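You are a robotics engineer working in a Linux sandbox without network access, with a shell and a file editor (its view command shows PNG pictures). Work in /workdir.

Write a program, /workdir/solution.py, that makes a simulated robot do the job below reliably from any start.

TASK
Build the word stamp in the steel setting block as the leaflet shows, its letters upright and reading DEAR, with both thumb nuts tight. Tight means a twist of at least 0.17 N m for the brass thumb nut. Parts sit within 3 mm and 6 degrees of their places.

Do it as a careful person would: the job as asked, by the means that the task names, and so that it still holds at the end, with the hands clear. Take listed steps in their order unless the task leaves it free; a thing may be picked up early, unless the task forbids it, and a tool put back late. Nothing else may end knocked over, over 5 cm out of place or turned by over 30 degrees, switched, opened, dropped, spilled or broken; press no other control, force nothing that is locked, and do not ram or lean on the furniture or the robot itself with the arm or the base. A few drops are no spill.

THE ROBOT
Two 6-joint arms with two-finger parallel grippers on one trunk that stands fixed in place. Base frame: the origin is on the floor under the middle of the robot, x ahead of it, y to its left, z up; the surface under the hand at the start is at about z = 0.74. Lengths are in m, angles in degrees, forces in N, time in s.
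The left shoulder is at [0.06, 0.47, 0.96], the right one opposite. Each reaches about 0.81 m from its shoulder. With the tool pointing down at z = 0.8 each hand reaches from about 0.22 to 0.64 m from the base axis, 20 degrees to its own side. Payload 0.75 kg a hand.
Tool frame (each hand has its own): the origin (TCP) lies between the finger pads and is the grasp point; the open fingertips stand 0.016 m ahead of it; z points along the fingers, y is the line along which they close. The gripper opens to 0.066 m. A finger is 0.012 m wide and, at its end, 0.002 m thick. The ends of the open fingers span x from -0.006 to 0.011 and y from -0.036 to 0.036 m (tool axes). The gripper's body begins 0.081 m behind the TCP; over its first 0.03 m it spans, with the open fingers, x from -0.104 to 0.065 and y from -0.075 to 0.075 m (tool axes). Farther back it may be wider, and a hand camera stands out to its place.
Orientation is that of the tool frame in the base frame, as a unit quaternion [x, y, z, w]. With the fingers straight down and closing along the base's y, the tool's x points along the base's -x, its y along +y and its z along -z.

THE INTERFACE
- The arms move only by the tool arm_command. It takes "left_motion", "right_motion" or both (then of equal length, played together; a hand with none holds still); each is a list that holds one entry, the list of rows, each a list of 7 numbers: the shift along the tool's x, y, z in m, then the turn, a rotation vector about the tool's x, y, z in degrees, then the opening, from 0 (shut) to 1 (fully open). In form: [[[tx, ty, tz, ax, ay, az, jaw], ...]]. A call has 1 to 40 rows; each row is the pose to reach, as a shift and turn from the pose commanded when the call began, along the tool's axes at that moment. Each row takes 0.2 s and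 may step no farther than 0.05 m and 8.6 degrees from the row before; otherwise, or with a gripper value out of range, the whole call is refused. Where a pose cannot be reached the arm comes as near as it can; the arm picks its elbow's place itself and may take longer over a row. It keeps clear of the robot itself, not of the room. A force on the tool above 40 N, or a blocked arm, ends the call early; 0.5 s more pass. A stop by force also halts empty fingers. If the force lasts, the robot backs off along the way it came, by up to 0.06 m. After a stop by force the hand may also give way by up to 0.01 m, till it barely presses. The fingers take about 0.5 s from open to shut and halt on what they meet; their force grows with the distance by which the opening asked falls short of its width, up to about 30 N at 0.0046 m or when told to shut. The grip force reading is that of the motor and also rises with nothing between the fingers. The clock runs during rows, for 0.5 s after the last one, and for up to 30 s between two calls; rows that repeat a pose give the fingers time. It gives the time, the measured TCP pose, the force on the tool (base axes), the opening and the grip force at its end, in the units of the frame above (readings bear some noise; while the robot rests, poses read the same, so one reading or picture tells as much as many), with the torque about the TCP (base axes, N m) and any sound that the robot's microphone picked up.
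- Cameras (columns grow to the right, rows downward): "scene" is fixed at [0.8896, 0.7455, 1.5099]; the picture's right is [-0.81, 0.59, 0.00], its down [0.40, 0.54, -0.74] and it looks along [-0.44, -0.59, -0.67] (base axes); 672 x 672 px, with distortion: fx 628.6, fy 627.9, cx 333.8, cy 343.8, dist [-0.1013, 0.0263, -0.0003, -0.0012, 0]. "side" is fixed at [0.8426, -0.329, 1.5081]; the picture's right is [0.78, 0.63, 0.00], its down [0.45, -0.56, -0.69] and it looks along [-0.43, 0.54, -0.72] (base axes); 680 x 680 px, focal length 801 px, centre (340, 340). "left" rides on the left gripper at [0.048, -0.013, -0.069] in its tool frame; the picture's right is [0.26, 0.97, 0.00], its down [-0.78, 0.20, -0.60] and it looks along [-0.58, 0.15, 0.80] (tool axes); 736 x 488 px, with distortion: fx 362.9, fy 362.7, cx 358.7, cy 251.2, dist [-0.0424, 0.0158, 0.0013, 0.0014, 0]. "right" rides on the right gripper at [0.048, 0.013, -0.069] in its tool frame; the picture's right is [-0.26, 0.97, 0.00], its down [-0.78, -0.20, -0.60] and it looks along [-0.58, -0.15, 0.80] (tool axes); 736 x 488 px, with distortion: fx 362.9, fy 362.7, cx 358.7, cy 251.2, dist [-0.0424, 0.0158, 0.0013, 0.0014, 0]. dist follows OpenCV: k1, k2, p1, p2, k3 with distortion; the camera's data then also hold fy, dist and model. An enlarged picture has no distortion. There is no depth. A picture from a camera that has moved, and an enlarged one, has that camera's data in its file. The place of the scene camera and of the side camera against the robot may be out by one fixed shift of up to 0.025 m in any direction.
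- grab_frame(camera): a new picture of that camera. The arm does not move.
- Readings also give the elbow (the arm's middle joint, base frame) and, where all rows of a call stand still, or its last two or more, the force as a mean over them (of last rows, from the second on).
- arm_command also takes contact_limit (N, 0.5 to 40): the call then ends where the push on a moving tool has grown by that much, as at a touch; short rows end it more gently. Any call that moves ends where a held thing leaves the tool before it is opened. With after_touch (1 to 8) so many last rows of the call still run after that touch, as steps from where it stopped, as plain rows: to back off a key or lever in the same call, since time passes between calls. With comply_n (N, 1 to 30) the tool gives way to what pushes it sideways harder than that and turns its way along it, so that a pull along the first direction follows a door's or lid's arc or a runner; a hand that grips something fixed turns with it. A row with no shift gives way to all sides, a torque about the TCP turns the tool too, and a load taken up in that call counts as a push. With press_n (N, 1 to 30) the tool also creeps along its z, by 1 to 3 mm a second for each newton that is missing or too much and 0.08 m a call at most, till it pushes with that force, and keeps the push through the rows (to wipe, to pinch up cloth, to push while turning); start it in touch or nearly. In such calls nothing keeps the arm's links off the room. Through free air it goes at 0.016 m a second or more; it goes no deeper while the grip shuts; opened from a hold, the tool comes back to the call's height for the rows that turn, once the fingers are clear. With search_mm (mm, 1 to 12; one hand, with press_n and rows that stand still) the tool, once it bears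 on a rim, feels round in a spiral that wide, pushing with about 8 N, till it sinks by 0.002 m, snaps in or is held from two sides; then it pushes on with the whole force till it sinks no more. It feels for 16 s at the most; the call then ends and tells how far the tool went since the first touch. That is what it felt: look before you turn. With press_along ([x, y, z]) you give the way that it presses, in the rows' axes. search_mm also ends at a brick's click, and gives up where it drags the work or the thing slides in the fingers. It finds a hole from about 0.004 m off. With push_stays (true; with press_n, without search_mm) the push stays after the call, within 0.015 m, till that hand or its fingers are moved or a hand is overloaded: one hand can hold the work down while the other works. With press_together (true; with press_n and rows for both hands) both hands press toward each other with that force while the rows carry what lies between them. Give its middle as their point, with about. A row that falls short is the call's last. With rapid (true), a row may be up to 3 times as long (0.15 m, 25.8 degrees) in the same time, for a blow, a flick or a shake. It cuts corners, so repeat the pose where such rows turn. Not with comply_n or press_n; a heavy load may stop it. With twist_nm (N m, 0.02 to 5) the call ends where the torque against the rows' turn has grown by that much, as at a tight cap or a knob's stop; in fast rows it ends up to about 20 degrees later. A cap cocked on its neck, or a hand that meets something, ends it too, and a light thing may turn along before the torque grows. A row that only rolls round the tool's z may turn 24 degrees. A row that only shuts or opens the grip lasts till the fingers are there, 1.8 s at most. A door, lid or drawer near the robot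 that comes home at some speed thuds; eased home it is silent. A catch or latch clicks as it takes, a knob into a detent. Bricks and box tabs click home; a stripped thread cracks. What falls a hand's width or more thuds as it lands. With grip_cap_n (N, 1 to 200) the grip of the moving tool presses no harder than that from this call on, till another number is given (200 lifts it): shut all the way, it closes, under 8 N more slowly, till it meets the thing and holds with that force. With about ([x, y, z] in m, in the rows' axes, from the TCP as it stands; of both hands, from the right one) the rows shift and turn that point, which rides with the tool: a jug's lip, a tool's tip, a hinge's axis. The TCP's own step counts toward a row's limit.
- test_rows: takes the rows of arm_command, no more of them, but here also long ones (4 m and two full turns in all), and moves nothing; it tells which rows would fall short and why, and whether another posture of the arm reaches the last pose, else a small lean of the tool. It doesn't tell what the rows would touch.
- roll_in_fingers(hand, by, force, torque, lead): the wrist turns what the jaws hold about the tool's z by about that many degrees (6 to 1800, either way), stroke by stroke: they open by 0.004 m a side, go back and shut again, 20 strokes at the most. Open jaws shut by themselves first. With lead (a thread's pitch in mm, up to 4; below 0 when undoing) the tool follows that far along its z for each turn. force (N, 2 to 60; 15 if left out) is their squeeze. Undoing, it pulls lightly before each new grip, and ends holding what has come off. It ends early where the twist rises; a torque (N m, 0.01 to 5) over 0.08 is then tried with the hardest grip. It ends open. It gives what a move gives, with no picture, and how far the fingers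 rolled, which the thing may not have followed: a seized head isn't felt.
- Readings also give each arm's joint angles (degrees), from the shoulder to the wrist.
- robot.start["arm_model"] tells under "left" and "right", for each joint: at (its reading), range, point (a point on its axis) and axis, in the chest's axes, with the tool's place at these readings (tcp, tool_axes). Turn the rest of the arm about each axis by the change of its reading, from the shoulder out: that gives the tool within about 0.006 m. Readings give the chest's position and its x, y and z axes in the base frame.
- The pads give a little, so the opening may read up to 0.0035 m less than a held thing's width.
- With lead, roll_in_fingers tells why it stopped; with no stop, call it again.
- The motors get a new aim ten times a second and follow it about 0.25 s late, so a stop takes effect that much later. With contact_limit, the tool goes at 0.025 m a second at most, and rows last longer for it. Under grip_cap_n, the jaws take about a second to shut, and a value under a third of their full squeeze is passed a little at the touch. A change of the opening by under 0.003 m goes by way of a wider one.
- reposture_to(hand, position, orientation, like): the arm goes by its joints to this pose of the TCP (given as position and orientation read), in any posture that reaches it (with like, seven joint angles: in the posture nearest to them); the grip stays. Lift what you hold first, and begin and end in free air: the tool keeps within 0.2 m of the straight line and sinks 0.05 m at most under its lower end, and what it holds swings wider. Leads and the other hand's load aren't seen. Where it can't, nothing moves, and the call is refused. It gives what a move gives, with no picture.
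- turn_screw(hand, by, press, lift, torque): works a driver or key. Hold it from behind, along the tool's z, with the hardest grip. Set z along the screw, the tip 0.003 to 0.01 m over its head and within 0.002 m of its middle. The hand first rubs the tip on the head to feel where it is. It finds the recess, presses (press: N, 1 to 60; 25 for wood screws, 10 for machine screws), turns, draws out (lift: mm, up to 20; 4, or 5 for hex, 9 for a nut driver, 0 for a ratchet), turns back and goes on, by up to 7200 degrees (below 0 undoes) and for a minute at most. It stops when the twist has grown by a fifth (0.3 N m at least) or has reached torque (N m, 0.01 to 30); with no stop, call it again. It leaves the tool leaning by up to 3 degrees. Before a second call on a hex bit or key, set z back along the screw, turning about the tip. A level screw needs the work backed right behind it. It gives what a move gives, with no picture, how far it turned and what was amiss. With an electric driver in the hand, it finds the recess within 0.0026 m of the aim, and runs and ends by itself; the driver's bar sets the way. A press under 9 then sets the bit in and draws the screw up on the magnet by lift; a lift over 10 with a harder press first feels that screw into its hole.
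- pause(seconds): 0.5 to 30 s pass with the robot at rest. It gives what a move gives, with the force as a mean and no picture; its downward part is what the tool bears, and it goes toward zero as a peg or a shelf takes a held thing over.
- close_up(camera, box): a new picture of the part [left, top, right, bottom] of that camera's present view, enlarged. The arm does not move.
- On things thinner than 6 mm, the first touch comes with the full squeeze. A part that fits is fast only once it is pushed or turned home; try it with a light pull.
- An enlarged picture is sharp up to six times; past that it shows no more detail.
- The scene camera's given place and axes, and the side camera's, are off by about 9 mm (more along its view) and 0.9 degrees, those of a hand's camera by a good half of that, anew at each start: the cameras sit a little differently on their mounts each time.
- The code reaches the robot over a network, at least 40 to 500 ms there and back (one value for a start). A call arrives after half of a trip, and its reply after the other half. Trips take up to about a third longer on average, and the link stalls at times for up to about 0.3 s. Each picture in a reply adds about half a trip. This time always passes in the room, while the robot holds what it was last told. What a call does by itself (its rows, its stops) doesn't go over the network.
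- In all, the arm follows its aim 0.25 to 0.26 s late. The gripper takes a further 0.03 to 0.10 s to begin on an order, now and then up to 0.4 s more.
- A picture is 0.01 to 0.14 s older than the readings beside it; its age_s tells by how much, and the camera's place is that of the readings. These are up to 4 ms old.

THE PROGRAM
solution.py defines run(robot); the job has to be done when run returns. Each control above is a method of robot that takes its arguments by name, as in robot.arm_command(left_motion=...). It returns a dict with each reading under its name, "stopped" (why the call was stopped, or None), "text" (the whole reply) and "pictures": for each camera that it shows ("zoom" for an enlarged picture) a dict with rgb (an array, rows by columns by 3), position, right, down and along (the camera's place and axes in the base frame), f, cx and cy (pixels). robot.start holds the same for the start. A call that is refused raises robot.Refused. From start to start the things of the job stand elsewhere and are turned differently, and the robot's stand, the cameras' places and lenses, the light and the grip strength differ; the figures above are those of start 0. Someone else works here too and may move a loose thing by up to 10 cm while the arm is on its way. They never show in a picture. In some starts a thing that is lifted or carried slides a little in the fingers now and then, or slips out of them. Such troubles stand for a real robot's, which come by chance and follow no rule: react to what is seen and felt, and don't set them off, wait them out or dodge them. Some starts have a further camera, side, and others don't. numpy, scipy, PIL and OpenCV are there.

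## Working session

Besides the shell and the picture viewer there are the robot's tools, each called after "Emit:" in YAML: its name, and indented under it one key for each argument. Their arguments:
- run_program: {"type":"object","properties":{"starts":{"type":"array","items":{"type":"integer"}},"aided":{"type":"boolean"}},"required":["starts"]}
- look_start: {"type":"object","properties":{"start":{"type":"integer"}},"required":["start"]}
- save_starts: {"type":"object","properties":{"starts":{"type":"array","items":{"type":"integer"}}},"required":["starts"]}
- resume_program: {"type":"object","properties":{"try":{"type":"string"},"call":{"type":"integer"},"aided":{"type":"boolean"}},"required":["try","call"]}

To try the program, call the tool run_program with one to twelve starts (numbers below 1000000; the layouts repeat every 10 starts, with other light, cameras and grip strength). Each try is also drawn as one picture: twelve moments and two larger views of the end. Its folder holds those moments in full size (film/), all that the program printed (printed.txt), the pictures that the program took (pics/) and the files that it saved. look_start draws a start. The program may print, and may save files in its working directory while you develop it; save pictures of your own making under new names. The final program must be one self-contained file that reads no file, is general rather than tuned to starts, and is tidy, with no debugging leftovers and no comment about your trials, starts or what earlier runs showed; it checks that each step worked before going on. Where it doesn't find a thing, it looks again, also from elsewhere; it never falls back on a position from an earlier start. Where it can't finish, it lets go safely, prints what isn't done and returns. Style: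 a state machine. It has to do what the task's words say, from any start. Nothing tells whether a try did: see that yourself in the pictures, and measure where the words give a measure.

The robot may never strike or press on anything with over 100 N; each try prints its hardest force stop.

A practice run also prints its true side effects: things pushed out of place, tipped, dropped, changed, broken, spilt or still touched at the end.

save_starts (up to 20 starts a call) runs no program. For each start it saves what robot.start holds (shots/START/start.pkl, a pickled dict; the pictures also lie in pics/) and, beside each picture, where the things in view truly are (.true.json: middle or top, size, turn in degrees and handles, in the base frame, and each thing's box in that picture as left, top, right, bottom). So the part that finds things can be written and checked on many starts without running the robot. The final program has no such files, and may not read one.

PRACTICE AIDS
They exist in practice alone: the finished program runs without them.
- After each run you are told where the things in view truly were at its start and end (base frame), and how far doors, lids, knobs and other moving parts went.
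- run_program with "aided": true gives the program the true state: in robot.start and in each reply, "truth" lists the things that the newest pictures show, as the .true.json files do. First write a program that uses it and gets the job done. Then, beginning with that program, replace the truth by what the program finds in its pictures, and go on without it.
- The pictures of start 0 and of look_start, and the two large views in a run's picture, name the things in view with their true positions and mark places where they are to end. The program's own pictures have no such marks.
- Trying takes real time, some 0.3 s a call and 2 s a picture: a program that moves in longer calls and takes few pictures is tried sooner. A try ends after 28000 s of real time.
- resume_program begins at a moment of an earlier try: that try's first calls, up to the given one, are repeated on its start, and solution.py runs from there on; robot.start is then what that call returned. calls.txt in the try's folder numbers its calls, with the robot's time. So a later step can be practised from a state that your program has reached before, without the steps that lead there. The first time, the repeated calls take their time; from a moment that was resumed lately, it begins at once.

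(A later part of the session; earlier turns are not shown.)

Emit:
run_program:
  starts: [110,111,112,113,114,115,116,117,118,119,120,121]

```text
start 110: the program ran to its end; ended at 987 s after 498 calls; force stops 0; side effects: none; picture: runs/040_start110/film.png
truly, at the start (base frame, m): steel setting block middle [0.481, 0.105, 0.748], turned -102.0 degrees; letter frame middle [0.368, 0.099, 0.765], turned 87.0 degrees; letter block middle [0.478, 0.227, 0.756], turned -171.0 degrees; letter block middle [0.331, -0.166, 0.756], turned -86.0 degrees; letter block middle [0.314, 0.216, 0.756], turned 6.0 degrees; letter block middle [0.297, -0.02, 0.756], turned -150.0 degrees; red stamp handle middle [0.493, -0.062, 0.768], turned 17.0 degrees; brass thumb nut middle [0.442, -0.136, 0.747], turned -88.0 degrees; brass thumb nut middle [0.289, 0.085, 0.747], turned -176.0 degrees; stamp leaflet middle [0.39, 0.479, 0.873], turned -90.0 degrees; ink pad lid middle [0.571, 0.31, 0.743], turned to 178.0 degrees (shut 0.0, open 178.0); used-up tape core middle [0.545, 0.22, 0.749], turned 90.0 degrees; paste tub middle [0.58, 0.43, 0.755], turned 90.0 degrees; glue stick cap middle [0.535, 0.59, 0.822], turned 100.0 degrees; white end cap middle [0.315, -0.215, 0.75], turned 90.0 degrees; teal cipher disc middle [0.39, -0.205, 0.746], turned 12.0 degrees
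truly, at the end (base frame, m): steel setting block middle [0.469, 0.119, 0.748], turned -102.0 degrees; letter frame middle [0.47, 0.119, 0.775], turned 78.0 degrees; letter block middle [0.476, 0.15, 0.763], turned -102.0 degrees; letter block middle [0.472, 0.13, 0.763], turned -102.0 degrees; letter block middle [0.467, 0.109, 0.763], turned -101.0 degrees; letter block middle [0.463, 0.088, 0.763], turned -102.0 degrees; red stamp handle middle [0.469, 0.119, 0.807], turned 78.0 degrees; brass thumb nut middle [0.442, -0.136, 0.747], turned -88.0 degrees; brass thumb nut middle [0.459, 0.066, 0.801], turned -137.0 degrees; stamp leaflet middle [0.39, 0.479, 0.873], turned -90.0 degrees; steel knurled nut middle [0.312, -0.29, 0.747], turned 90.0 degrees; maple bridge middle [0.33, -0.405, 0.745], turned -87.0 degrees; white end cap middle [0.315, -0.215, 0.75], turned 90.0 degrees; red cipher disc middle [0.39, -0.285, 0.746], turned -176.0 degrees; green iron foot middle [0.435, -0.405, 0.81], turned -90.0 degrees; teal cipher disc middle [0.39, -0.205, 0.746], turned 12.0 degrees
truly, parts that move: ink pad lid turns from 0 (shut) to 178 (open) degrees: 178 at the start, 178 to 178 on the way, 178 at the end
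The frame is put in place.
The letter D is put in place.
The letter E is put in place.
The letter A is put in place.
The letter R is put in place.
The handle is put in place.
pick: the first nut is not where it was
The first nut is put in place.
screw: the fingers do not come to rest round the first nut
screw: the fingers do not come to rest round the first nut
screw: the fingers do not come to rest round the first nut
screw: the fingers do not come to rest round the first nut
screw: the fingers do not come to rest round the first nut
screw: the fingers do not come to rest round the first nut
Not done: the first nut is not run down.
Not done: the second nut is not put in place.
Not done: the second nut is not run down.
Not done: the second nut is not made snug.
Not done: the first nut is not tightened.
Not done: the second nut is not tightened.

start 111: the program ran to its end; ended at 357 s after 182 calls; force stops 0; side effects: none; picture: runs/040_start111/film.png
truly, at the start (base frame, m): steel setting block middle [0.456, 0.107, 0.748], turned -94.0 degrees; letter frame middle [0.28, -0.066, 0.765], turned -71.0 degrees; letter block middle [0.45, -0.036, 0.756], turned 113.0 degrees; letter block middle [0.439, 0.237, 0.756], turned -27.0 degrees; letter block middle [0.49, 0.248, 0.756], turned -174.0 degrees; letter block middle [0.44, 0.286, 0.756], turned -19.0 degrees; red stamp handle middle [0.308, 0.11, 0.768], turned -100.0 degrees; brass thumb nut middle [0.319, 0.267, 0.747], turned -33.0 degrees; brass thumb nut middle [0.372, 0.214, 0.747], turned -50.0 degrees; stamp leaflet middle [0.378, 0.535, 0.873], turned -89.0 degrees; used-up tape core middle [0.545, 0.27, 0.749], turned 90.0 degrees; white end cap middle [0.315,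 -0.165, 0.75], turned 90.0 degrees; ink pad lid middle [0.571, 0.36, 0.743], turned to 178.0 degrees (shut 0.0, open 178.0); teal cipher disc middle [0.39, -0.155, 0.746], turned 12.0 degrees; steel knurled nut middle [0.312, -0.24, 0.747], turned 90.0 degrees; yellow cipher disc middle [0.47, -0.155, 0.746], turned 137.0 degrees
truly, at the end (base frame, m): steel setting block middle [0.456, 0.107, 0.748], turned -94.0 degrees; letter frame middle [0.455, 0.107, 0.775], turned -94.0 degrees; letter block middle [0.457, 0.139, 0.763], turned -94.0 degrees; letter block middle [0.456, 0.118, 0.763], turned -94.0 degrees; letter block middle [0.455, 0.097, 0.763], turned -94.0 degrees; letter block middle [0.44, 0.286, 0.756], turned -19.0 degrees; red stamp handle middle [0.308, 0.11, 0.768], turned -100.0 degrees; brass thumb nut middle [0.319, 0.267, 0.747], turned -33.0 degrees; brass thumb nut middle [0.372, 0.214, 0.747], turned -50.0 degrees; maple bridge middle [0.33, -0.355, 0.745], turned -87.0 degrees; steel knurled nut middle [0.312, -0.24, 0.747], turned 90.0 degrees; stamp leaflet middle [0.378, 0.535, 0.873], turned -89.0 degrees; green iron foot middle [0.435, -0.355, 0.81], turned -90.0 degrees; red cipher disc middle [0.39, -0.235, 0.746], turned -176.0 degrees; brass post middle [0.472, -0.491, 0.799], turned 90.0 degrees; white end cap middle [0.315, -0.165, 0.75], turned 90.0 degrees
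truly, parts that move: ink pad lid turns from 0 (shut) to 178 (open) degrees: 178 at the start, 178 to 178 on the way, 178 at the end
The frame is put in place.
The letter D is put in place.
The letter E is put in place.
The letter A is put in place.
choose: there is no way to get at the letter R
choose: there is no way to get at the letter R
choose: there is no way to get at the letter R
choose: there is no way to get at the letter R
choose: there is no way to get at the letter R
choose: there is no way to get at the letter R
choose: there is no way to get at the letter R
Not done: the letter R is not put in place.
Not done: the handle is not put in place.
Not done: the first nut is not put in place.
Not done: the first nut is not run down.
Not done: the second nut is not put in place.
Not done: the second nut is not run down.
Not done: the second nut is not made snug.
Not done: the first nut is not tightened.
Not done: the second nut is not tightened.

start 112: the program ran to its end; ended at 844 s after 392 calls; force stops 0; side effects: none; picture: runs/040_start112/film.png
truly, at the start (base frame, m): steel setting block middle [0.478, 0.066, 0.748], turned -94.0 degrees; letter frame middle [0.398, 0.099, 0.765], turned -82.0 degrees; letter block middle [0.457, -0.046, 0.756], turned -80.0 degrees; letter block middle [0.48, 0.241, 0.756], turned 50.0 degrees; letter block middle [0.394, 0.221, 0.756], turned 143.0 degrees; letter block middle [0.457, 0.192, 0.756], turned 176.0 degrees; red stamp handle middle [0.315, 0.123, 0.768], turned -101.0 degrees; brass thumb nut middle [0.394, -0.058, 0.747], turned -11.0 degrees; brass thumb nut middle [0.388, -0.124, 0.747], turned -10.0 degrees; white end cap middle [0.315, -0.215, 0.75], turned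 90.0 degrees; teal cipher disc middle [0.39, -0.205, 0.746], turned 12.0 degrees; stamp leaflet middle [0.366, 0.493, 0.873], turned -88.0 degrees; steel knurled nut middle [0.312, -0.29, 0.747], turned 90.0 degrees; used-up tape core middle [0.545, 0.22, 0.749], turned 90.0 degrees; yellow cipher disc middle [0.47, -0.205, 0.746], turned 137.0 degrees; ink pad lid middle [0.571, 0.31, 0.743], turned to 178.0 degrees (shut 0.0, open 178.0)
truly, at the end (base frame, m): steel setting block middle [0.445, 0.09, 0.748], turned -94.0 degrees; letter frame middle [0.322, 0.04, 0.765], turned -58.0 degrees; letter block middle [0.305, 0.067, 0.756], turned -58.0 degrees; letter block middle [0.316, 0.049, 0.756], turned -58.0 degrees; letter block middle [0.327, 0.031, 0.756], turned -58.0 degrees; letter block middle [0.339, 0.013, 0.756], turned -58.0 degrees; red stamp handle middle [0.321, 0.04, 0.8], turned -58.0 degrees; brass thumb nut middle [0.394, -0.058, 0.747], turned -11.0 degrees; brass thumb nut middle [0.388, -0.124, 0.747], turned -10.0 degrees; stamp leaflet middle [0.366, 0.493, 0.873], turned -88.0 degrees; steel knurled nut middle [0.312, -0.29, 0.747], turned 90.0 degrees; maple bridge middle [0.33, -0.405, 0.745], turned -87.0 degrees; white end cap middle [0.315, -0.215, 0.75], turned 90.0 degrees; red cipher disc middle [0.39, -0.285, 0.746], turned -176.0 degrees; green iron foot middle [0.435, -0.405, 0.81], turned -90.0 degrees; teal cipher disc middle [0.39, -0.205, 0.746], turned 12.0 degrees
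truly, parts that move: ink pad lid turns from 0 (shut) to 178 (open) degrees: 178 at the start, 178 to 178 on the way, 178 at the end
The frame is put in place.
The letter D is put in place.
The letter E is put in place.
The letter A is put in place.
The letter R is put in place.
insert: the setting block is not where it was
insert: the setting block is not where it was
insert: the setting block is not where it was
insert: the setting block is not where it was
insert: the setting block is not where it was
insert: the setting block is not where it was
insert: the setting block is not where it was
Not done: the frame is not put in place.
Not done: the handle is not put in place.
Not done: the first nut is not put in place.
Not done: the first nut is not run down.
Not done: the second nut is not put in place.
Not done: the second nut is not run down.
Not done: the second nut is not made snug.
Not done: the first nut is not tightened.
Not done: the second nut is not tightened.

start 113: the program ran to its end; ended at 1021 s after 498 calls; force stops 0; side effects: none; picture: runs/040_start113/film.png
truly, at the start (base frame, m): steel setting block middle [0.485, 0.052, 0.748], turned -107.0 degrees; letter frame middle [0.391, 0.09, 0.765], turned -86.0 degrees; letter block middle [0.406, -0.097, 0.756], turned 71.0 degrees; letter block middle [0.438, 0.228, 0.756], turned -71.0 degrees; letter block middle [0.301, 0.188, 0.756], turned -160.0 degrees; letter block middle [0.491, 0.183, 0.756], turned 106.0 degrees; red stamp handle middle [0.309, 0.091, 0.768], turned 79.0 degrees; brass thumb nut middle [0.356, -0.07, 0.747], turned 106.0 degrees; brass thumb nut middle [0.351, -0.132, 0.747], turned 167.0 degrees; white end cap middle [0.315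, -0.215, 0.75], turned 90.0 degrees; used-up tape core middle [0.545, 0.22, 0.749], turned 90.0 degrees; teal cipher disc middle [0.39, -0.205, 0.746], turned 12.0 degrees; stamp leaflet middle [0.387, 0.502, 0.873], turned -90.0 degrees; steel knurled nut middle [0.312, -0.29, 0.747], turned 90.0 degrees; ink pad lid middle [0.571, 0.31, 0.743], turned to 178.0 degrees (shut 0.0, open 178.0); red cipher disc middle [0.39, -0.285, 0.746], turned -176.0 degrees
truly, at the end (base frame, m): steel setting block middle [0.462, 0.022, 0.748], turned -110.0 degrees; letter frame middle [0.462, 0.023, 0.775], turned -111.0 degrees; letter block middle [0.474, 0.053, 0.763], turned -111.0 degrees; letter block middle [0.466, 0.033, 0.763], turned -111.0 degrees; letter block middle [0.459, 0.012, 0.763], turned -111.0 degrees; letter block middle [0.451, -0.007, 0.763], turned -111.0 degrees; red stamp handle middle [0.462, 0.019, 0.812], turned 69.0 degrees; brass thumb nut middle [0.443, -0.028, 0.795], turned 42.0 degrees; brass thumb nut middle [0.351, -0.132, 0.747], turned 167.0 degrees; steel knurled nut middle [0.312, -0.29, 0.747], turned 90.0 degrees; stamp leaflet middle [0.387, 0.502, 0.873], turned -90.0 degrees; maple bridge middle [0.33, -0.405, 0.745], turned -87.0 degrees; red cipher disc middle [0.39, -0.285, 0.746], turned -176.0 degrees; white end cap middle [0.315, -0.215, 0.75], turned 90.0 degrees; green iron foot middle [0.435, -0.405, 0.81], turned -90.0 degrees; teal cipher disc middle [0.39, -0.205, 0.746], turned 12.0 degrees
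truly, parts that move: ink pad lid turns from 0 (shut) to 178 (open) degrees: 178 at the start, 178 to 178 on the way, 178 at the end
survey: the left arm was stopped: it fell short
recover: the left arm was stopped: it fell short
The frame is put in place.
The letter D is put in place.
pick: the letter E is not where it was
The letter E is put in place.
The letter A is put in place.
The letter R is put in place.
The handle is put in place.
The first nut is put in place.
screw: the fingers do not come to rest round the first nut
screw: the fingers do not come to rest round the first nut
screw: the hand was pushed off the first nut
screw: the hand was pushed off the first nut
Not done: the first nut is not run down.
Not done: the second nut is not put in place.
Not done: the second nut is not run down.
Not done: the second nut is not made snug.
Not done: the first nut is not tightened.
Not done: the second nut is not tightened.

start 114: the program ran to its end; ended at 1245 s after 606 calls; force stops 1, the hardest at 40 N; side effects: none; picture: runs/040_start114/film.png
truly, at the start (base frame, m): steel setting block middle [0.497, 0.081, 0.748], turned -88.0 degrees; letter frame middle [0.393, 0.024, 0.765], turned -94.0 degrees; letter block middle [0.516, -0.072, 0.756], turned 40.0 degrees; letter block middle [0.369, 0.183, 0.756], turned 25.0 degrees; letter block middle [0.291, 0.137, 0.756], turned -59.0 degrees; letter block middle [0.374, 0.137, 0.756], turned 114.0 degrees; red stamp handle middle [0.312, 0.034, 0.768], turned 63.0 degrees; brass thumb nut middle [0.327, -0.171, 0.747], turned 82.0 degrees; brass thumb nut middle [0.459, -0.1, 0.747], turned 84.0 degrees; white end cap middle [0.315, -0.215, 0.75], turned 90.0 degrees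; teal cipher disc middle [0.39, -0.205, 0.746], turned 12.0 degrees; yellow cipher disc middle [0.47, -0.205, 0.746], turned 137.0 degrees; steel knurled nut middle [0.312, -0.29, 0.747], turned 90.0 degrees; red cipher disc middle [0.39, -0.285, 0.746], turned -176.0 degrees; pencil middle [0.621, -0.039, 0.827], turned 91.0 degrees; colored pencil middle [0.621, -0.031, 0.826], turned 90.0 degrees
truly, at the end (base frame, m): steel setting block middle [0.479, 0.105, 0.748], turned -86.0 degrees; letter frame middle [0.48, 0.106, 0.775], turned -87.0 degrees; letter block middle [0.478, 0.138, 0.763], turned -87.0 degrees; letter block middle [0.479, 0.117, 0.763], turned -86.0 degrees; letter block middle [0.48, 0.095, 0.763], turned -87.0 degrees; letter block middle [0.482, 0.074, 0.763], turned -87.0 degrees; red stamp handle middle [0.48, 0.106, 0.807], turned 93.0 degrees; brass thumb nut middle [0.327, -0.171, 0.747], turned 82.0 degrees; brass thumb nut middle [0.476, 0.16, 0.801], turned -38.0 degrees; stamp leaflet middle [0.377, 0.504, 0.873], turned -91.0 degrees; steel knurled nut middle [0.312, -0.29, 0.747], turned 90.0 degrees; maple bridge middle [0.33, -0.405, 0.745], turned -87.0 degrees; white end cap middle [0.315, -0.215, 0.75], turned 90.0 degrees; red cipher disc middle [0.39, -0.285, 0.746], turned -176.0 degrees; green iron foot middle [0.435, -0.405, 0.81], turned -90.0 degrees; teal cipher disc middle [0.39, -0.205, 0.746], turned 12.0 degrees
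truly, parts that move: ink pad lid turns from 0 (shut) to 178 (open) degrees: 178 at the start, 178 to 178 on the way, 178 at the end
survey: the left arm was stopped: it fell short
The frame is put in place.
pick: the letter D is not where it was
The letter D is put in place.
The letter E is put in place.
The letter A is put in place.
The letter R is put in place.
The handle is put in place.
The first nut is put in place.
screw: the fingers do not come to rest round the first nut
screw: the fingers do not come to rest round the first nut
screw: the fingers do not come to rest round the first nut
screw: the fingers do not come to rest round the first nut
screw: the fingers do not come to rest round the first nut
Not done: the first nut is not run down.
Not done: the second nut is not put in place.
Not done: the second nut is not run down.
Not done: the second nut is not made snug.
Not done: the first nut is not tightened.
Not done: the second nut is not tightened.

start 115: the program ran to its end; ended at 978 s after 416 calls; force stops 0; side effects: none; picture: runs/040_start115/film.png
truly, at the start (base frame, m): steel setting block middle [0.463, 0.152, 0.748], turned -91.0 degrees; letter frame middle [0.363, 0.138, 0.765], turned -86.0 degrees; letter block middle [0.407, -0.083, 0.756], turned 69.0 degrees; letter block middle [0.296, 0.093, 0.756], turned 25.0 degrees; letter block middle [0.427, 0.283, 0.756], turned 115.0 degrees; letter block middle [0.39, 0.24, 0.756], turned 1.0 degrees; red stamp handle middle [0.302, -0.036, 0.768], turned -97.0 degrees; brass thumb nut middle [0.461, 0.028, 0.747], turned -142.0 degrees; brass thumb nut middle [0.367, -0.006, 0.747], turned -155.0 degrees; used-up tape core middle [0.545, 0.27, 0.749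], turned 90.0 degrees; white end cap middle [0.315, -0.165, 0.75], turned 90.0 degrees; tape spool middle [0.617, 0.111, 0.784], turned 160.0 degrees; tape roll middle [0.621, 0.11, 0.783], turned 160.0 degrees; teal cipher disc middle [0.39, -0.155, 0.746], turned 12.0 degrees; ink pad lid middle [0.571, 0.36, 0.743], turned to 178.0 degrees (shut 0.0, open 178.0); colored pencil middle [0.621, 0.027, 0.827], turned 89.0 degrees
truly, at the end (base frame, m): steel setting block middle [0.459, 0.153, 0.748], turned -91.0 degrees; letter frame middle [0.322, 0.032, 0.765], turned -151.0 degrees; letter block middle [0.35, 0.048, 0.756], turned -151.0 degrees; letter block middle [0.332, 0.037, 0.756], turned -151.0 degrees; letter block middle [0.313, 0.027, 0.756], turned -151.0 degrees; letter block middle [0.294, 0.016, 0.756], turned -151.0 degrees; red stamp handle middle [0.322, 0.032, 0.8], turned -151.0 degrees; brass thumb nut middle [0.275, 0.006, 0.789], turned 58.0 degrees; brass thumb nut middle [0.367, -0.006, 0.747], turned -155.0 degrees; maple bridge middle [0.33, -0.355, 0.745], turned -87.0 degrees; steel knurled nut middle [0.312, -0.24, 0.747], turned 90.0 degrees; stamp leaflet middle [0.381, 0.551, 0.873], turned -92.0 degrees; green iron foot middle [0.435, -0.355, 0.81], turned -90.0 degrees; red cipher disc middle [0.39, -0.235, 0.746], turned -176.0 degrees; brass post middle [0.472, -0.491, 0.799], turned 90.0 degrees; white end cap middle [0.315, -0.165, 0.75], turned 90.0 degrees
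truly, parts that move: ink pad lid turns from 0 (shut) to 178 (open) degrees: 178 at the start, 178 to 178 on the way, 178 at the end
survey: the left arm was stopped: it fell short
recover: the left arm was stopped: it fell short
recover: the left arm was stopped: it fell short
survey: the left arm was stopped: it fell short
The frame is put in place.
The letter D is put in place.
The letter E is put in place.
The letter A is put in place.
The letter R is put in place.
pick: the handle is not where it was
pick: the handle is not where it was
The handle is put in place.
The first nut is put in place.
The first nut is run down.
insert: the setting block is not where it was
Not done: the frame is not put in place.
Not done: the second nut is not put in place.
Not done: the second nut is not run down.
Not done: the second nut is not made snug.
Not done: the first nut is not tightened.
Not done: the second nut is not tightened.

start 116: the program ran to its end; ended at 1571 s after 757 calls; force stops 0; side effects: none; picture: runs/040_start116/film.png
truly, at the start (base frame, m): steel setting block middle [0.474, 0.08, 0.748], turned -65.0 degrees; letter frame middle [0.367, 0.163, 0.765], turned -89.0 degrees; letter block middle [0.318, -0.09, 0.756], turned 80.0 degrees; letter block middle [0.312, 0.153, 0.756], turned -144.0 degrees; letter block middle [0.311, 0.249, 0.756], turned -99.0 degrees; letter block middle [0.501, 0.249, 0.756], turned -115.0 degrees; red stamp handle middle [0.292, 0.038, 0.768], turned -107.0 degrees; brass thumb nut middle [0.368, -0.029, 0.747], turned 172.0 degrees; brass thumb nut middle [0.318, -0.164, 0.747], turned -78.0 degrees; used-up tape core middle [0.545, 0.22, 0.749], turned 90.0 degrees; white end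 cap middle [0.315, -0.215, 0.75], turned 90.0 degrees; ink pad lid middle [0.571, 0.31, 0.743], turned to 178.0 degrees (shut 0.0, open 178.0); tape spool middle [0.617, 0.061, 0.784], turned 160.0 degrees; tape roll middle [0.621, 0.06, 0.783], turned 160.0 degrees; teal cipher disc middle [0.39, -0.205, 0.746], turned 12.0 degrees; stamp leaflet middle [0.387, 0.502, 0.873], turned -90.0 degrees
truly, at the end (base frame, m): steel setting block middle [0.452, 0.096, 0.748], turned -68.0 degrees; letter frame middle [0.452, 0.096, 0.775], turned 113.0 degrees; letter block middle [0.44, 0.126, 0.763], turned -67.0 degrees; letter block middle [0.448, 0.106, 0.763], turned -67.0 degrees; letter block middle [0.456, 0.086, 0.763], turned -67.0 degrees; red stamp handle middle [0.452, 0.096, 0.807], turned 113.0 degrees; brass thumb nut middle [0.431, 0.146, 0.796], turned -16.0 degrees; brass thumb nut middle [0.473, 0.046, 0.795], turned 114.0 degrees; steel knurled nut middle [0.312, -0.29, 0.747], turned 90.0 degrees; maple bridge middle [0.33, -0.405, 0.745], turned -87.0 degrees; stamp leaflet middle [0.387, 0.502, 0.873], turned -90.0 degrees; white end cap middle [0.315, -0.215, 0.75], turned 90.0 degrees; red cipher disc middle [0.39, -0.285, 0.746], turned -176.0 degrees; green iron foot middle [0.435, -0.405, 0.81], turned -90.0 degrees; teal cipher disc middle [0.39, -0.205, 0.746], turned 12.0 degrees; purple cipher disc middle [0.47, -0.285, 0.746], turned -82.0 degrees
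truly, parts that move: ink pad lid turns from 0 (shut) to 178 (open) degrees: 178 at the start, 178 to 178 on the way, 178 at the end
The frame is put in place.
The letter D is put in place.
The letter E is put in place.
The letter A is put in place.
The letter R is put in place.
The handle is put in place.
verify: the first nut is not where it was left
The first nut is put in place.
The first nut is run down.
The second nut is put in place.
The second nut is run down.
The second nut is made snug.
screw: the hand was pushed off the first nut
screw: the hand was pushed off the first nut
screw: the hand was pushed off the first nut
The first nut is tightened.
The second nut is tightened.
Not done: the handle is not put in place.

start 117: the program ran to its end; ended at 1098 s after 487 calls; force stops 0; side effects: none; picture: runs/040_start117/film.png
truly, at the start (base frame, m): steel setting block middle [0.484, 0.0, 0.748], turned 73.0 degrees; letter frame middle [0.376, -0.012, 0.765], turned -85.0 degrees; letter block middle [0.367, -0.132, 0.756], turned 178.0 degrees; letter block middle [0.457, 0.168, 0.756], turned -2.0 degrees; letter block middle [0.357, 0.22, 0.756], turned 70.0 degrees; letter block middle [0.32, 0.022, 0.756], turned -90.0 degrees; red stamp handle middle [0.298, 0.153, 0.768], turned 98.0 degrees; brass thumb nut middle [0.374, 0.097, 0.747], turned -16.0 degrees; brass thumb nut middle [0.293, -0.093, 0.747], turned 112.0 degrees; white end cap middle [0.315, -0.215, 0.75], turned 90.0 degrees; teal cipher disc middle [0.39, -0.205, 0.746], turned 12.0 degrees; used-up tape core middle [0.545, 0.22, 0.749], turned 90.0 degrees; steel knurled nut middle [0.312, -0.29, 0.747], turned 90.0 degrees; yellow cipher disc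 middle [0.47, -0.205, 0.746], turned 137.0 degrees; red cipher disc middle [0.39, -0.285, 0.746], turned -176.0 degrees; tape spool middle [0.617, 0.062, 0.784], turned 160.0 degrees
truly, at the end (base frame, m): steel setting block middle [0.443, 0.033, 0.748], turned 76.0 degrees; letter frame middle [0.443, 0.032, 0.775], turned -104.0 degrees; letter block middle [0.452, 0.064, 0.763], turned -104.0 degrees; letter block middle [0.446, 0.043, 0.763], turned -104.0 degrees; letter block middle [0.441, 0.022, 0.763], turned -104.0 degrees; letter block middle [0.436, 0.001, 0.763], turned -105.0 degrees; red stamp handle middle [0.443, 0.033, 0.807], turned -104.0 degrees; brass thumb nut middle [0.457, 0.085, 0.8], turned 67.0 degrees; brass thumb nut middle [0.312, -0.086, 0.753], turned 103.0 degrees; stamp leaflet middle [0.378, 0.492, 0.873], turned -93.0 degrees; steel knurled nut middle [0.312, -0.29, 0.747], turned 90.0 degrees; maple bridge middle [0.33, -0.405, 0.745], turned -87.0 degrees; white end cap middle [0.315, -0.215, 0.75], turned 90.0 degrees; red cipher disc middle [0.39, -0.285, 0.746], turned -176.0 degrees; green iron foot middle [0.435, -0.405, 0.81], turned -90.0 degrees; teal cipher disc middle [0.39, -0.205, 0.746], turned 12.0 degrees
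truly, parts that move: ink pad lid turns from 0 (shut) to 178 (open) degrees: 178 at the start, 178 to 178 on the way, 178 at the end
The frame is put in place.
The letter D is put in place.
The letter E is put in place.
The letter A is put in place.
The letter R is put in place.
The handle is put in place.
The first nut is put in place.
The first nut is run down.
insert: the right arm was stopped: stopped in row 10 (right hand): the held thing left the tool; the commanded pose is now the measured one
pick: the second nut is not where it was
pick: the second nut is not where it was
pick: the second nut is not where it was
survey: the left arm was stopped: it fell short
recover: the left arm was stopped: it fell short
recover: the left arm was stopped: it fell short
Not done: the second nut is not put in place.
Not done: the second nut is not run down.
Not done: the second nut is not made snug.
Not done: the first nut is not tightened.
Not done: the second nut is not tightened.

start 118: the program ran to its end; ended at 795 s after 360 calls; force stops 0; side effects: none; picture: runs/040_start118/film.png
truly, at the start (base frame, m): steel setting block middle [0.426, 0.14, 0.748], turned -123.0 degrees; letter frame middle [0.292, -0.003, 0.765], turned -77.0 degrees; letter block middle [0.395, 0.329, 0.756], turned 22.0 degrees; letter block middle [0.503, 0.303, 0.756], turned -89.0 degrees; letter block middle [0.32, 0.335, 0.756], turned -1.0 degrees; letter block middle [0.418, 0.258, 0.756], turned 48.0 degrees; red stamp handle middle [0.299, 0.215, 0.768], turned -84.0 degrees; brass thumb nut middle [0.412, 0.015, 0.747], turned -77.0 degrees; brass thumb nut middle [0.517, -0.003, 0.747], turned 36.0 degrees; white end cap middle [0.315,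 -0.115, 0.75], turned 90.0 degrees; teal cipher disc middle [0.39, -0.105, 0.746], turned 12.0 degrees; stamp leaflet middle [0.367, 0.595, 0.873], turned -91.0 degrees; steel knurled nut middle [0.312, -0.19, 0.747], turned 90.0 degrees; yellow cipher disc middle [0.47, -0.105, 0.746], turned 137.0 degrees; red cipher disc middle [0.39, -0.185, 0.746], turned -176.0 degrees; purple cipher disc middle [0.47, -0.185, 0.746], turned -82.0 degrees
truly, at the end (base frame, m): steel setting block middle [0.426, 0.14, 0.748], turned -122.0 degrees; letter frame middle [0.427, 0.14, 0.775], turned -122.0 degrees; letter block middle [0.444, 0.167, 0.763], turned -122.0 degrees; letter block middle [0.433, 0.149, 0.763], turned -122.0 degrees; letter block middle [0.421, 0.131, 0.763], turned -122.0 degrees; letter block middle [0.41, 0.113, 0.763], turned -122.0 degrees; red stamp handle middle [0.427, 0.14, 0.807], turned -122.0 degrees; brass thumb nut middle [0.3, 0.15, 0.747], turned -61.0 degrees; brass thumb nut middle [0.517, -0.003, 0.747], turned 36.0 degrees; maple bridge middle [0.33, -0.305, 0.745], turned -87.0 degrees; brass post middle [0.472, -0.441, 0.799], turned 90.0 degrees; steel knurled nut middle [0.312, -0.19, 0.747], turned 90.0 degrees; green iron foot middle [0.435, -0.305, 0.81], turned -90.0 degrees; white cipher disc middle [0.39, -0.455, 0.746], turned -129.0 degrees; brass post middle [0.472, -0.489, 0.799], turned 90.0 degrees; red cipher disc middle [0.39, -0.185, 0.746], turned -176.0 degrees
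truly, parts that move: ink pad lid turns from 0 (shut) to 178 (open) degrees: 178 at the start, 178 to 178 on the way, 178 at the end
The frame is put in place.
The letter D is put in place.
The letter E is put in place.
The letter A is put in place.
insert: the letter R does not go in
The letter R is put in place.
The handle is put in place.
verify: the first nut is not where it was left
choose: there is no way to get at the frame
choose: there is no way to get at the frame
choose: there is no way to get at the frame
choose: there is no way to get at the frame
choose: there is no way to get at the frame
Not done: the frame is not put in place.
Not done: the first nut is not put in place.
Not done: the first nut is not run down.
Not done: the second nut is not put in place.
Not done: the second nut is not run down.
Not done: the second nut is not made snug.
Not done: the first nut is not tightened.
Not done: the second nut is not tightened.

start 119: the program ran to its end; ended at 1261 s after 678 calls; force stops 0; side effects: none; picture: runs/040_start119/film.png
truly, at the start (base frame, m): steel setting block middle [0.455, 0.17, 0.748], turned -90.0 degrees; letter frame middle [0.369, 0.102, 0.765], turned -89.0 degrees; letter block middle [0.516, 0.213, 0.756], turned -138.0 degrees; letter block middle [0.376, 0.332, 0.756], turned 151.0 degrees; letter block middle [0.418, 0.019, 0.756], turned -170.0 degrees; letter block middle [0.492, 0.293, 0.756], turned 28.0 degrees; red stamp handle middle [0.307, 0.214, 0.768], turned -98.0 degrees; brass thumb nut middle [0.383, -0.03, 0.747], turned 19.0 degrees; brass thumb nut middle [0.489, 0.012, 0.747], turned -103.0 degrees; white end cap middle [0.315, -0.115, 0.75], turned 90.0 degrees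; teal cipher disc middle [0.39, -0.105, 0.746], turned 12.0 degrees; yellow cipher disc middle [0.47, -0.105, 0.746], turned 137.0 degrees; steel knurled nut middle [0.312, -0.19, 0.747], turned 90.0 degrees; red cipher disc middle [0.39, -0.185, 0.746], turned -176.0 degrees; purple cipher disc middle [0.47, -0.185, 0.746], turned -82.0 degrees; stamp leaflet middle [0.367, 0.587, 0.873], turned -94.0 degrees
truly, at the end (base frame, m): steel setting block middle [0.454, 0.171, 0.748], turned -90.0 degrees; letter frame middle [0.455, 0.171, 0.775], turned -90.0 degrees; letter block middle [0.454, 0.203, 0.763], turned -90.0 degrees; letter block middle [0.454, 0.181, 0.763], turned -90.0 degrees; letter block middle [0.455, 0.16, 0.763], turned -90.0 degrees; letter block middle [0.455, 0.138, 0.763], turned -90.0 degrees; red stamp handle middle [0.455, 0.171, 0.807], turned -90.0 degrees; brass thumb nut middle [0.454, 0.225, 0.801], turned -124.0 degrees; brass thumb nut middle [0.455, 0.117, 0.801], turned -98.0 degrees; maple bridge middle [0.33, -0.305, 0.745], turned -87.0 degrees; brass post middle [0.472, -0.441, 0.799], turned 90.0 degrees; green iron foot middle [0.435, -0.305, 0.81], turned -90.0 degrees; steel knurled nut middle [0.312, -0.19, 0.747], turned 90.0 degrees; white cipher disc middle [0.39, -0.455, 0.746], turned -129.0 degrees; brass post middle [0.472, -0.489, 0.799], turned 90.0 degrees; stamp leaflet middle [0.367, 0.587, 0.873], turned -94.0 degrees
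truly, parts that move: ink pad lid turns from 0 (shut) to 178 (open) degrees: 178 at the start, 178 to 178 on the way, 178 at the end
The frame is put in place.
The letter D is put in place.
The letter E is put in place.
The letter A is put in place.
The letter R is put in place.
The handle is put in place.
The first nut is put in place.
screw: the fingers do not come to rest round the first nut
screw: the fingers do not come to rest round the first nut
The frame is put in place.
The first nut is run down.
The frame is put in place.
The second nut is put in place.
screw: the fingers do not come to rest round the second nut
screw: the fingers do not come to rest round the second nut
screw: the fingers do not come to rest round the second nut
screw: the fingers do not come to rest round the second nut
screw: the fingers do not come to rest round the second nut
Not done: the second nut is not run down.
Not done: the second nut is not made snug.
Not done: the first nut is not tightened.
Not done: the second nut is not tightened.

start 120: the program ran to its end; ended at 786 s after 397 calls; force stops 0; side effects: stamp handle is still touched; picture: runs/040_start120/film.png
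truly, at the start (base frame, m): steel setting block middle [0.481, 0.105, 0.748], turned -102.0 degrees; letter frame middle [0.368, 0.099, 0.765], turned 87.0 degrees; letter block middle [0.478, 0.227, 0.756], turned -171.0 degrees; letter block middle [0.331, -0.166, 0.756], turned -86.0 degrees; letter block middle [0.314, 0.216, 0.756], turned 6.0 degrees; letter block middle [0.297, -0.02, 0.756], turned -150.0 degrees; red stamp handle middle [0.493, -0.062, 0.768], turned 17.0 degrees; brass thumb nut middle [0.442, -0.136, 0.747], turned -88.0 degrees; brass thumb nut middle [0.289, 0.085, 0.747], turned -176.0 degrees; stamp leaflet middle [0.39, 0.479, 0.873], turned -90.0 degrees; white end cap middle [0.315, -0.215, 0.75], turned 90.0 degrees; teal cipher disc middle [0.39, -0.205, 0.746], turned 12.0 degrees; used-up tape core middle [0.545, 0.22, 0.749], turned 90.0 degrees; steel knurled nut middle [0.312, -0.29, 0.747], turned 90.0 degrees; ink pad lid middle [0.571, 0.31, 0.743], turned to 178.0 degrees (shut 0.0, open 178.0); yellow cipher disc middle [0.47, -0.205, 0.746], turned 137.0 degrees
truly, at the end (base frame, m): steel setting block middle [0.463, 0.115, 0.748], turned -101.0 degrees; letter frame middle [0.457, 0.109, 0.782], turned -121.0 degrees; letter block middle [0.474, 0.136, 0.77], turned -122.0 degrees; letter block middle [0.462, 0.118, 0.77], turned -122.0 degrees; letter block middle [0.451, 0.1, 0.77], turned -121.0 degrees; letter block middle [0.44, 0.081, 0.772], turned -121.0 degrees; red stamp handle middle [0.314, -0.005, 0.811], turned 30.0 degrees; brass thumb nut middle [0.442, -0.136, 0.747], turned -88.0 degrees; brass thumb nut middle [0.289, 0.085, 0.747], turned -176.0 degrees; white end cap middle [0.315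, -0.215, 0.75], turned 90.0 degrees; teal cipher disc middle [0.39, -0.205, 0.746], turned 12.0 degrees; yellow cipher disc middle [0.47, -0.205, 0.746], turned 137.0 degrees; steel knurled nut middle [0.312, -0.29, 0.747], turned 90.0 degrees; red cipher disc middle [0.39, -0.285, 0.746], turned -176.0 degrees; tape spool middle [0.617, 0.061, 0.784], turned 160.0 degrees; tape roll middle [0.621, 0.06, 0.783], turned 160.0 degrees
truly, parts that move: ink pad lid turns from 0 (shut) to 178 (open) degrees: 178 at the start, 178 to 178 on the way, 178 at the end
The frame is put in place.
The letter D is put in place.
The letter E is put in place.
The letter A is put in place.
The letter R is put in place.
insert: the handle does not go in
pick: the setting block is not where it was
survey: the left arm was stopped: it fell short
recover: the left arm was stopped: it fell short
recover: the left arm was stopped: it fell short
recover: the left arm was stopped: it fell short
survey: the left arm was stopped: it fell short
retreat: the handle has left the fingers
Not done: the frame is not put in place.
Not done: the handle is not put in place.
Not done: the first nut is not put in place.
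Not done: the first nut is not run down.
Not done: the second nut is not put in place.
Not done: the second nut is not run down.
Not done: the second nut is not made snug.
Not done: the first nut is not tightened.
Not done: the second nut is not tightened.

start 121: the program ran to its end; ended at 351 s after 186 calls; force stops 0; side effects: none; picture: runs/040_start121/film.png
truly, at the start (base frame, m): steel setting block middle [0.456, 0.107, 0.748], turned -94.0 degrees; letter frame middle [0.28, -0.066, 0.765], turned -71.0 degrees; letter block middle [0.45, -0.036, 0.756], turned 113.0 degrees; letter block middle [0.439, 0.237, 0.756], turned -27.0 degrees; letter block middle [0.49, 0.248, 0.756], turned -174.0 degrees; letter block middle [0.44, 0.286, 0.756], turned -19.0 degrees; red stamp handle middle [0.308, 0.11, 0.768], turned -100.0 degrees; brass thumb nut middle [0.319, 0.267, 0.747], turned -33.0 degrees; brass thumb nut middle [0.372, 0.214, 0.747], turned -50.0 degrees; white end cap middle [0.315, -0.165, 0.75], turned 90.0 degrees; teal cipher disc middle [0.39, -0.155, 0.746], turned 12.0 degrees; stamp leaflet middle [0.378, 0.535, 0.873], turned -89.0 degrees; steel knurled nut middle [0.312, -0.24, 0.747], turned 90.0 degrees; yellow cipher disc middle [0.47, -0.155, 0.746], turned 137.0 degrees; red cipher disc middle [0.39, -0.235, 0.746], turned -176.0 degrees; used-up tape core middle [0.545, 0.27, 0.749], turned 90.0 degrees
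truly, at the end (base frame, m): steel setting block middle [0.456, 0.107, 0.748], turned -94.0 degrees; letter frame middle [0.455, 0.107, 0.775], turned -94.0 degrees; letter block middle [0.457, 0.139, 0.763], turned -94.0 degrees; letter block middle [0.456, 0.117, 0.763], turned -94.0 degrees; letter block middle [0.454, 0.096, 0.763], turned -94.0 degrees; letter block middle [0.44, 0.286, 0.756], turned -19.0 degrees; red stamp handle middle [0.308, 0.11, 0.768], turned -100.0 degrees; brass thumb nut middle [0.319, 0.267, 0.747], turned -33.0 degrees; brass thumb nut middle [0.372, 0.214, 0.747], turned -50.0 degrees; maple bridge middle [0.33, -0.355, 0.745], turned -87.0 degrees; steel knurled nut middle [0.312, -0.24, 0.747], turned 90.0 degrees; stamp leaflet middle [0.378, 0.535, 0.873], turned -89.0 degrees; green iron foot middle [0.435, -0.355, 0.81], turned -90.0 degrees; red cipher disc middle [0.39, -0.235, 0.746], turned -176.0 degrees; brass post middle [0.472, -0.491, 0.799], turned 90.0 degrees; white end cap middle [0.315, -0.165, 0.75], turned 90.0 degrees
truly, parts that move: ink pad lid turns from 0 (shut) to 178 (open) degrees: 178 at the start, 178 to 178 on the way, 178 at the end
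The frame is put in place.
The letter D is put in place.
The letter E is put in place.
The letter A is put in place.
choose: there is no way to get at the letter R
choose: there is no way to get at the letter R
choose: there is no way to get at the letter R
choose: there is no way to get at the letter R
recover: the left arm was stopped: it fell short
choose: there is no way to get at the letter R
choose: there is no way to get at the letter R
Not done: the letter R is not put in place.
Not done: the handle is not put in place.
Not done: the first nut is not put in place.
Not done: the first nut is not run down.
Not done: the second nut is not put in place.
Not done: the second nut is not run down.
Not done: the second nut is not made snug.
Not done: the first nut is not tightened.
Not done: the second nut is not tightened.
```

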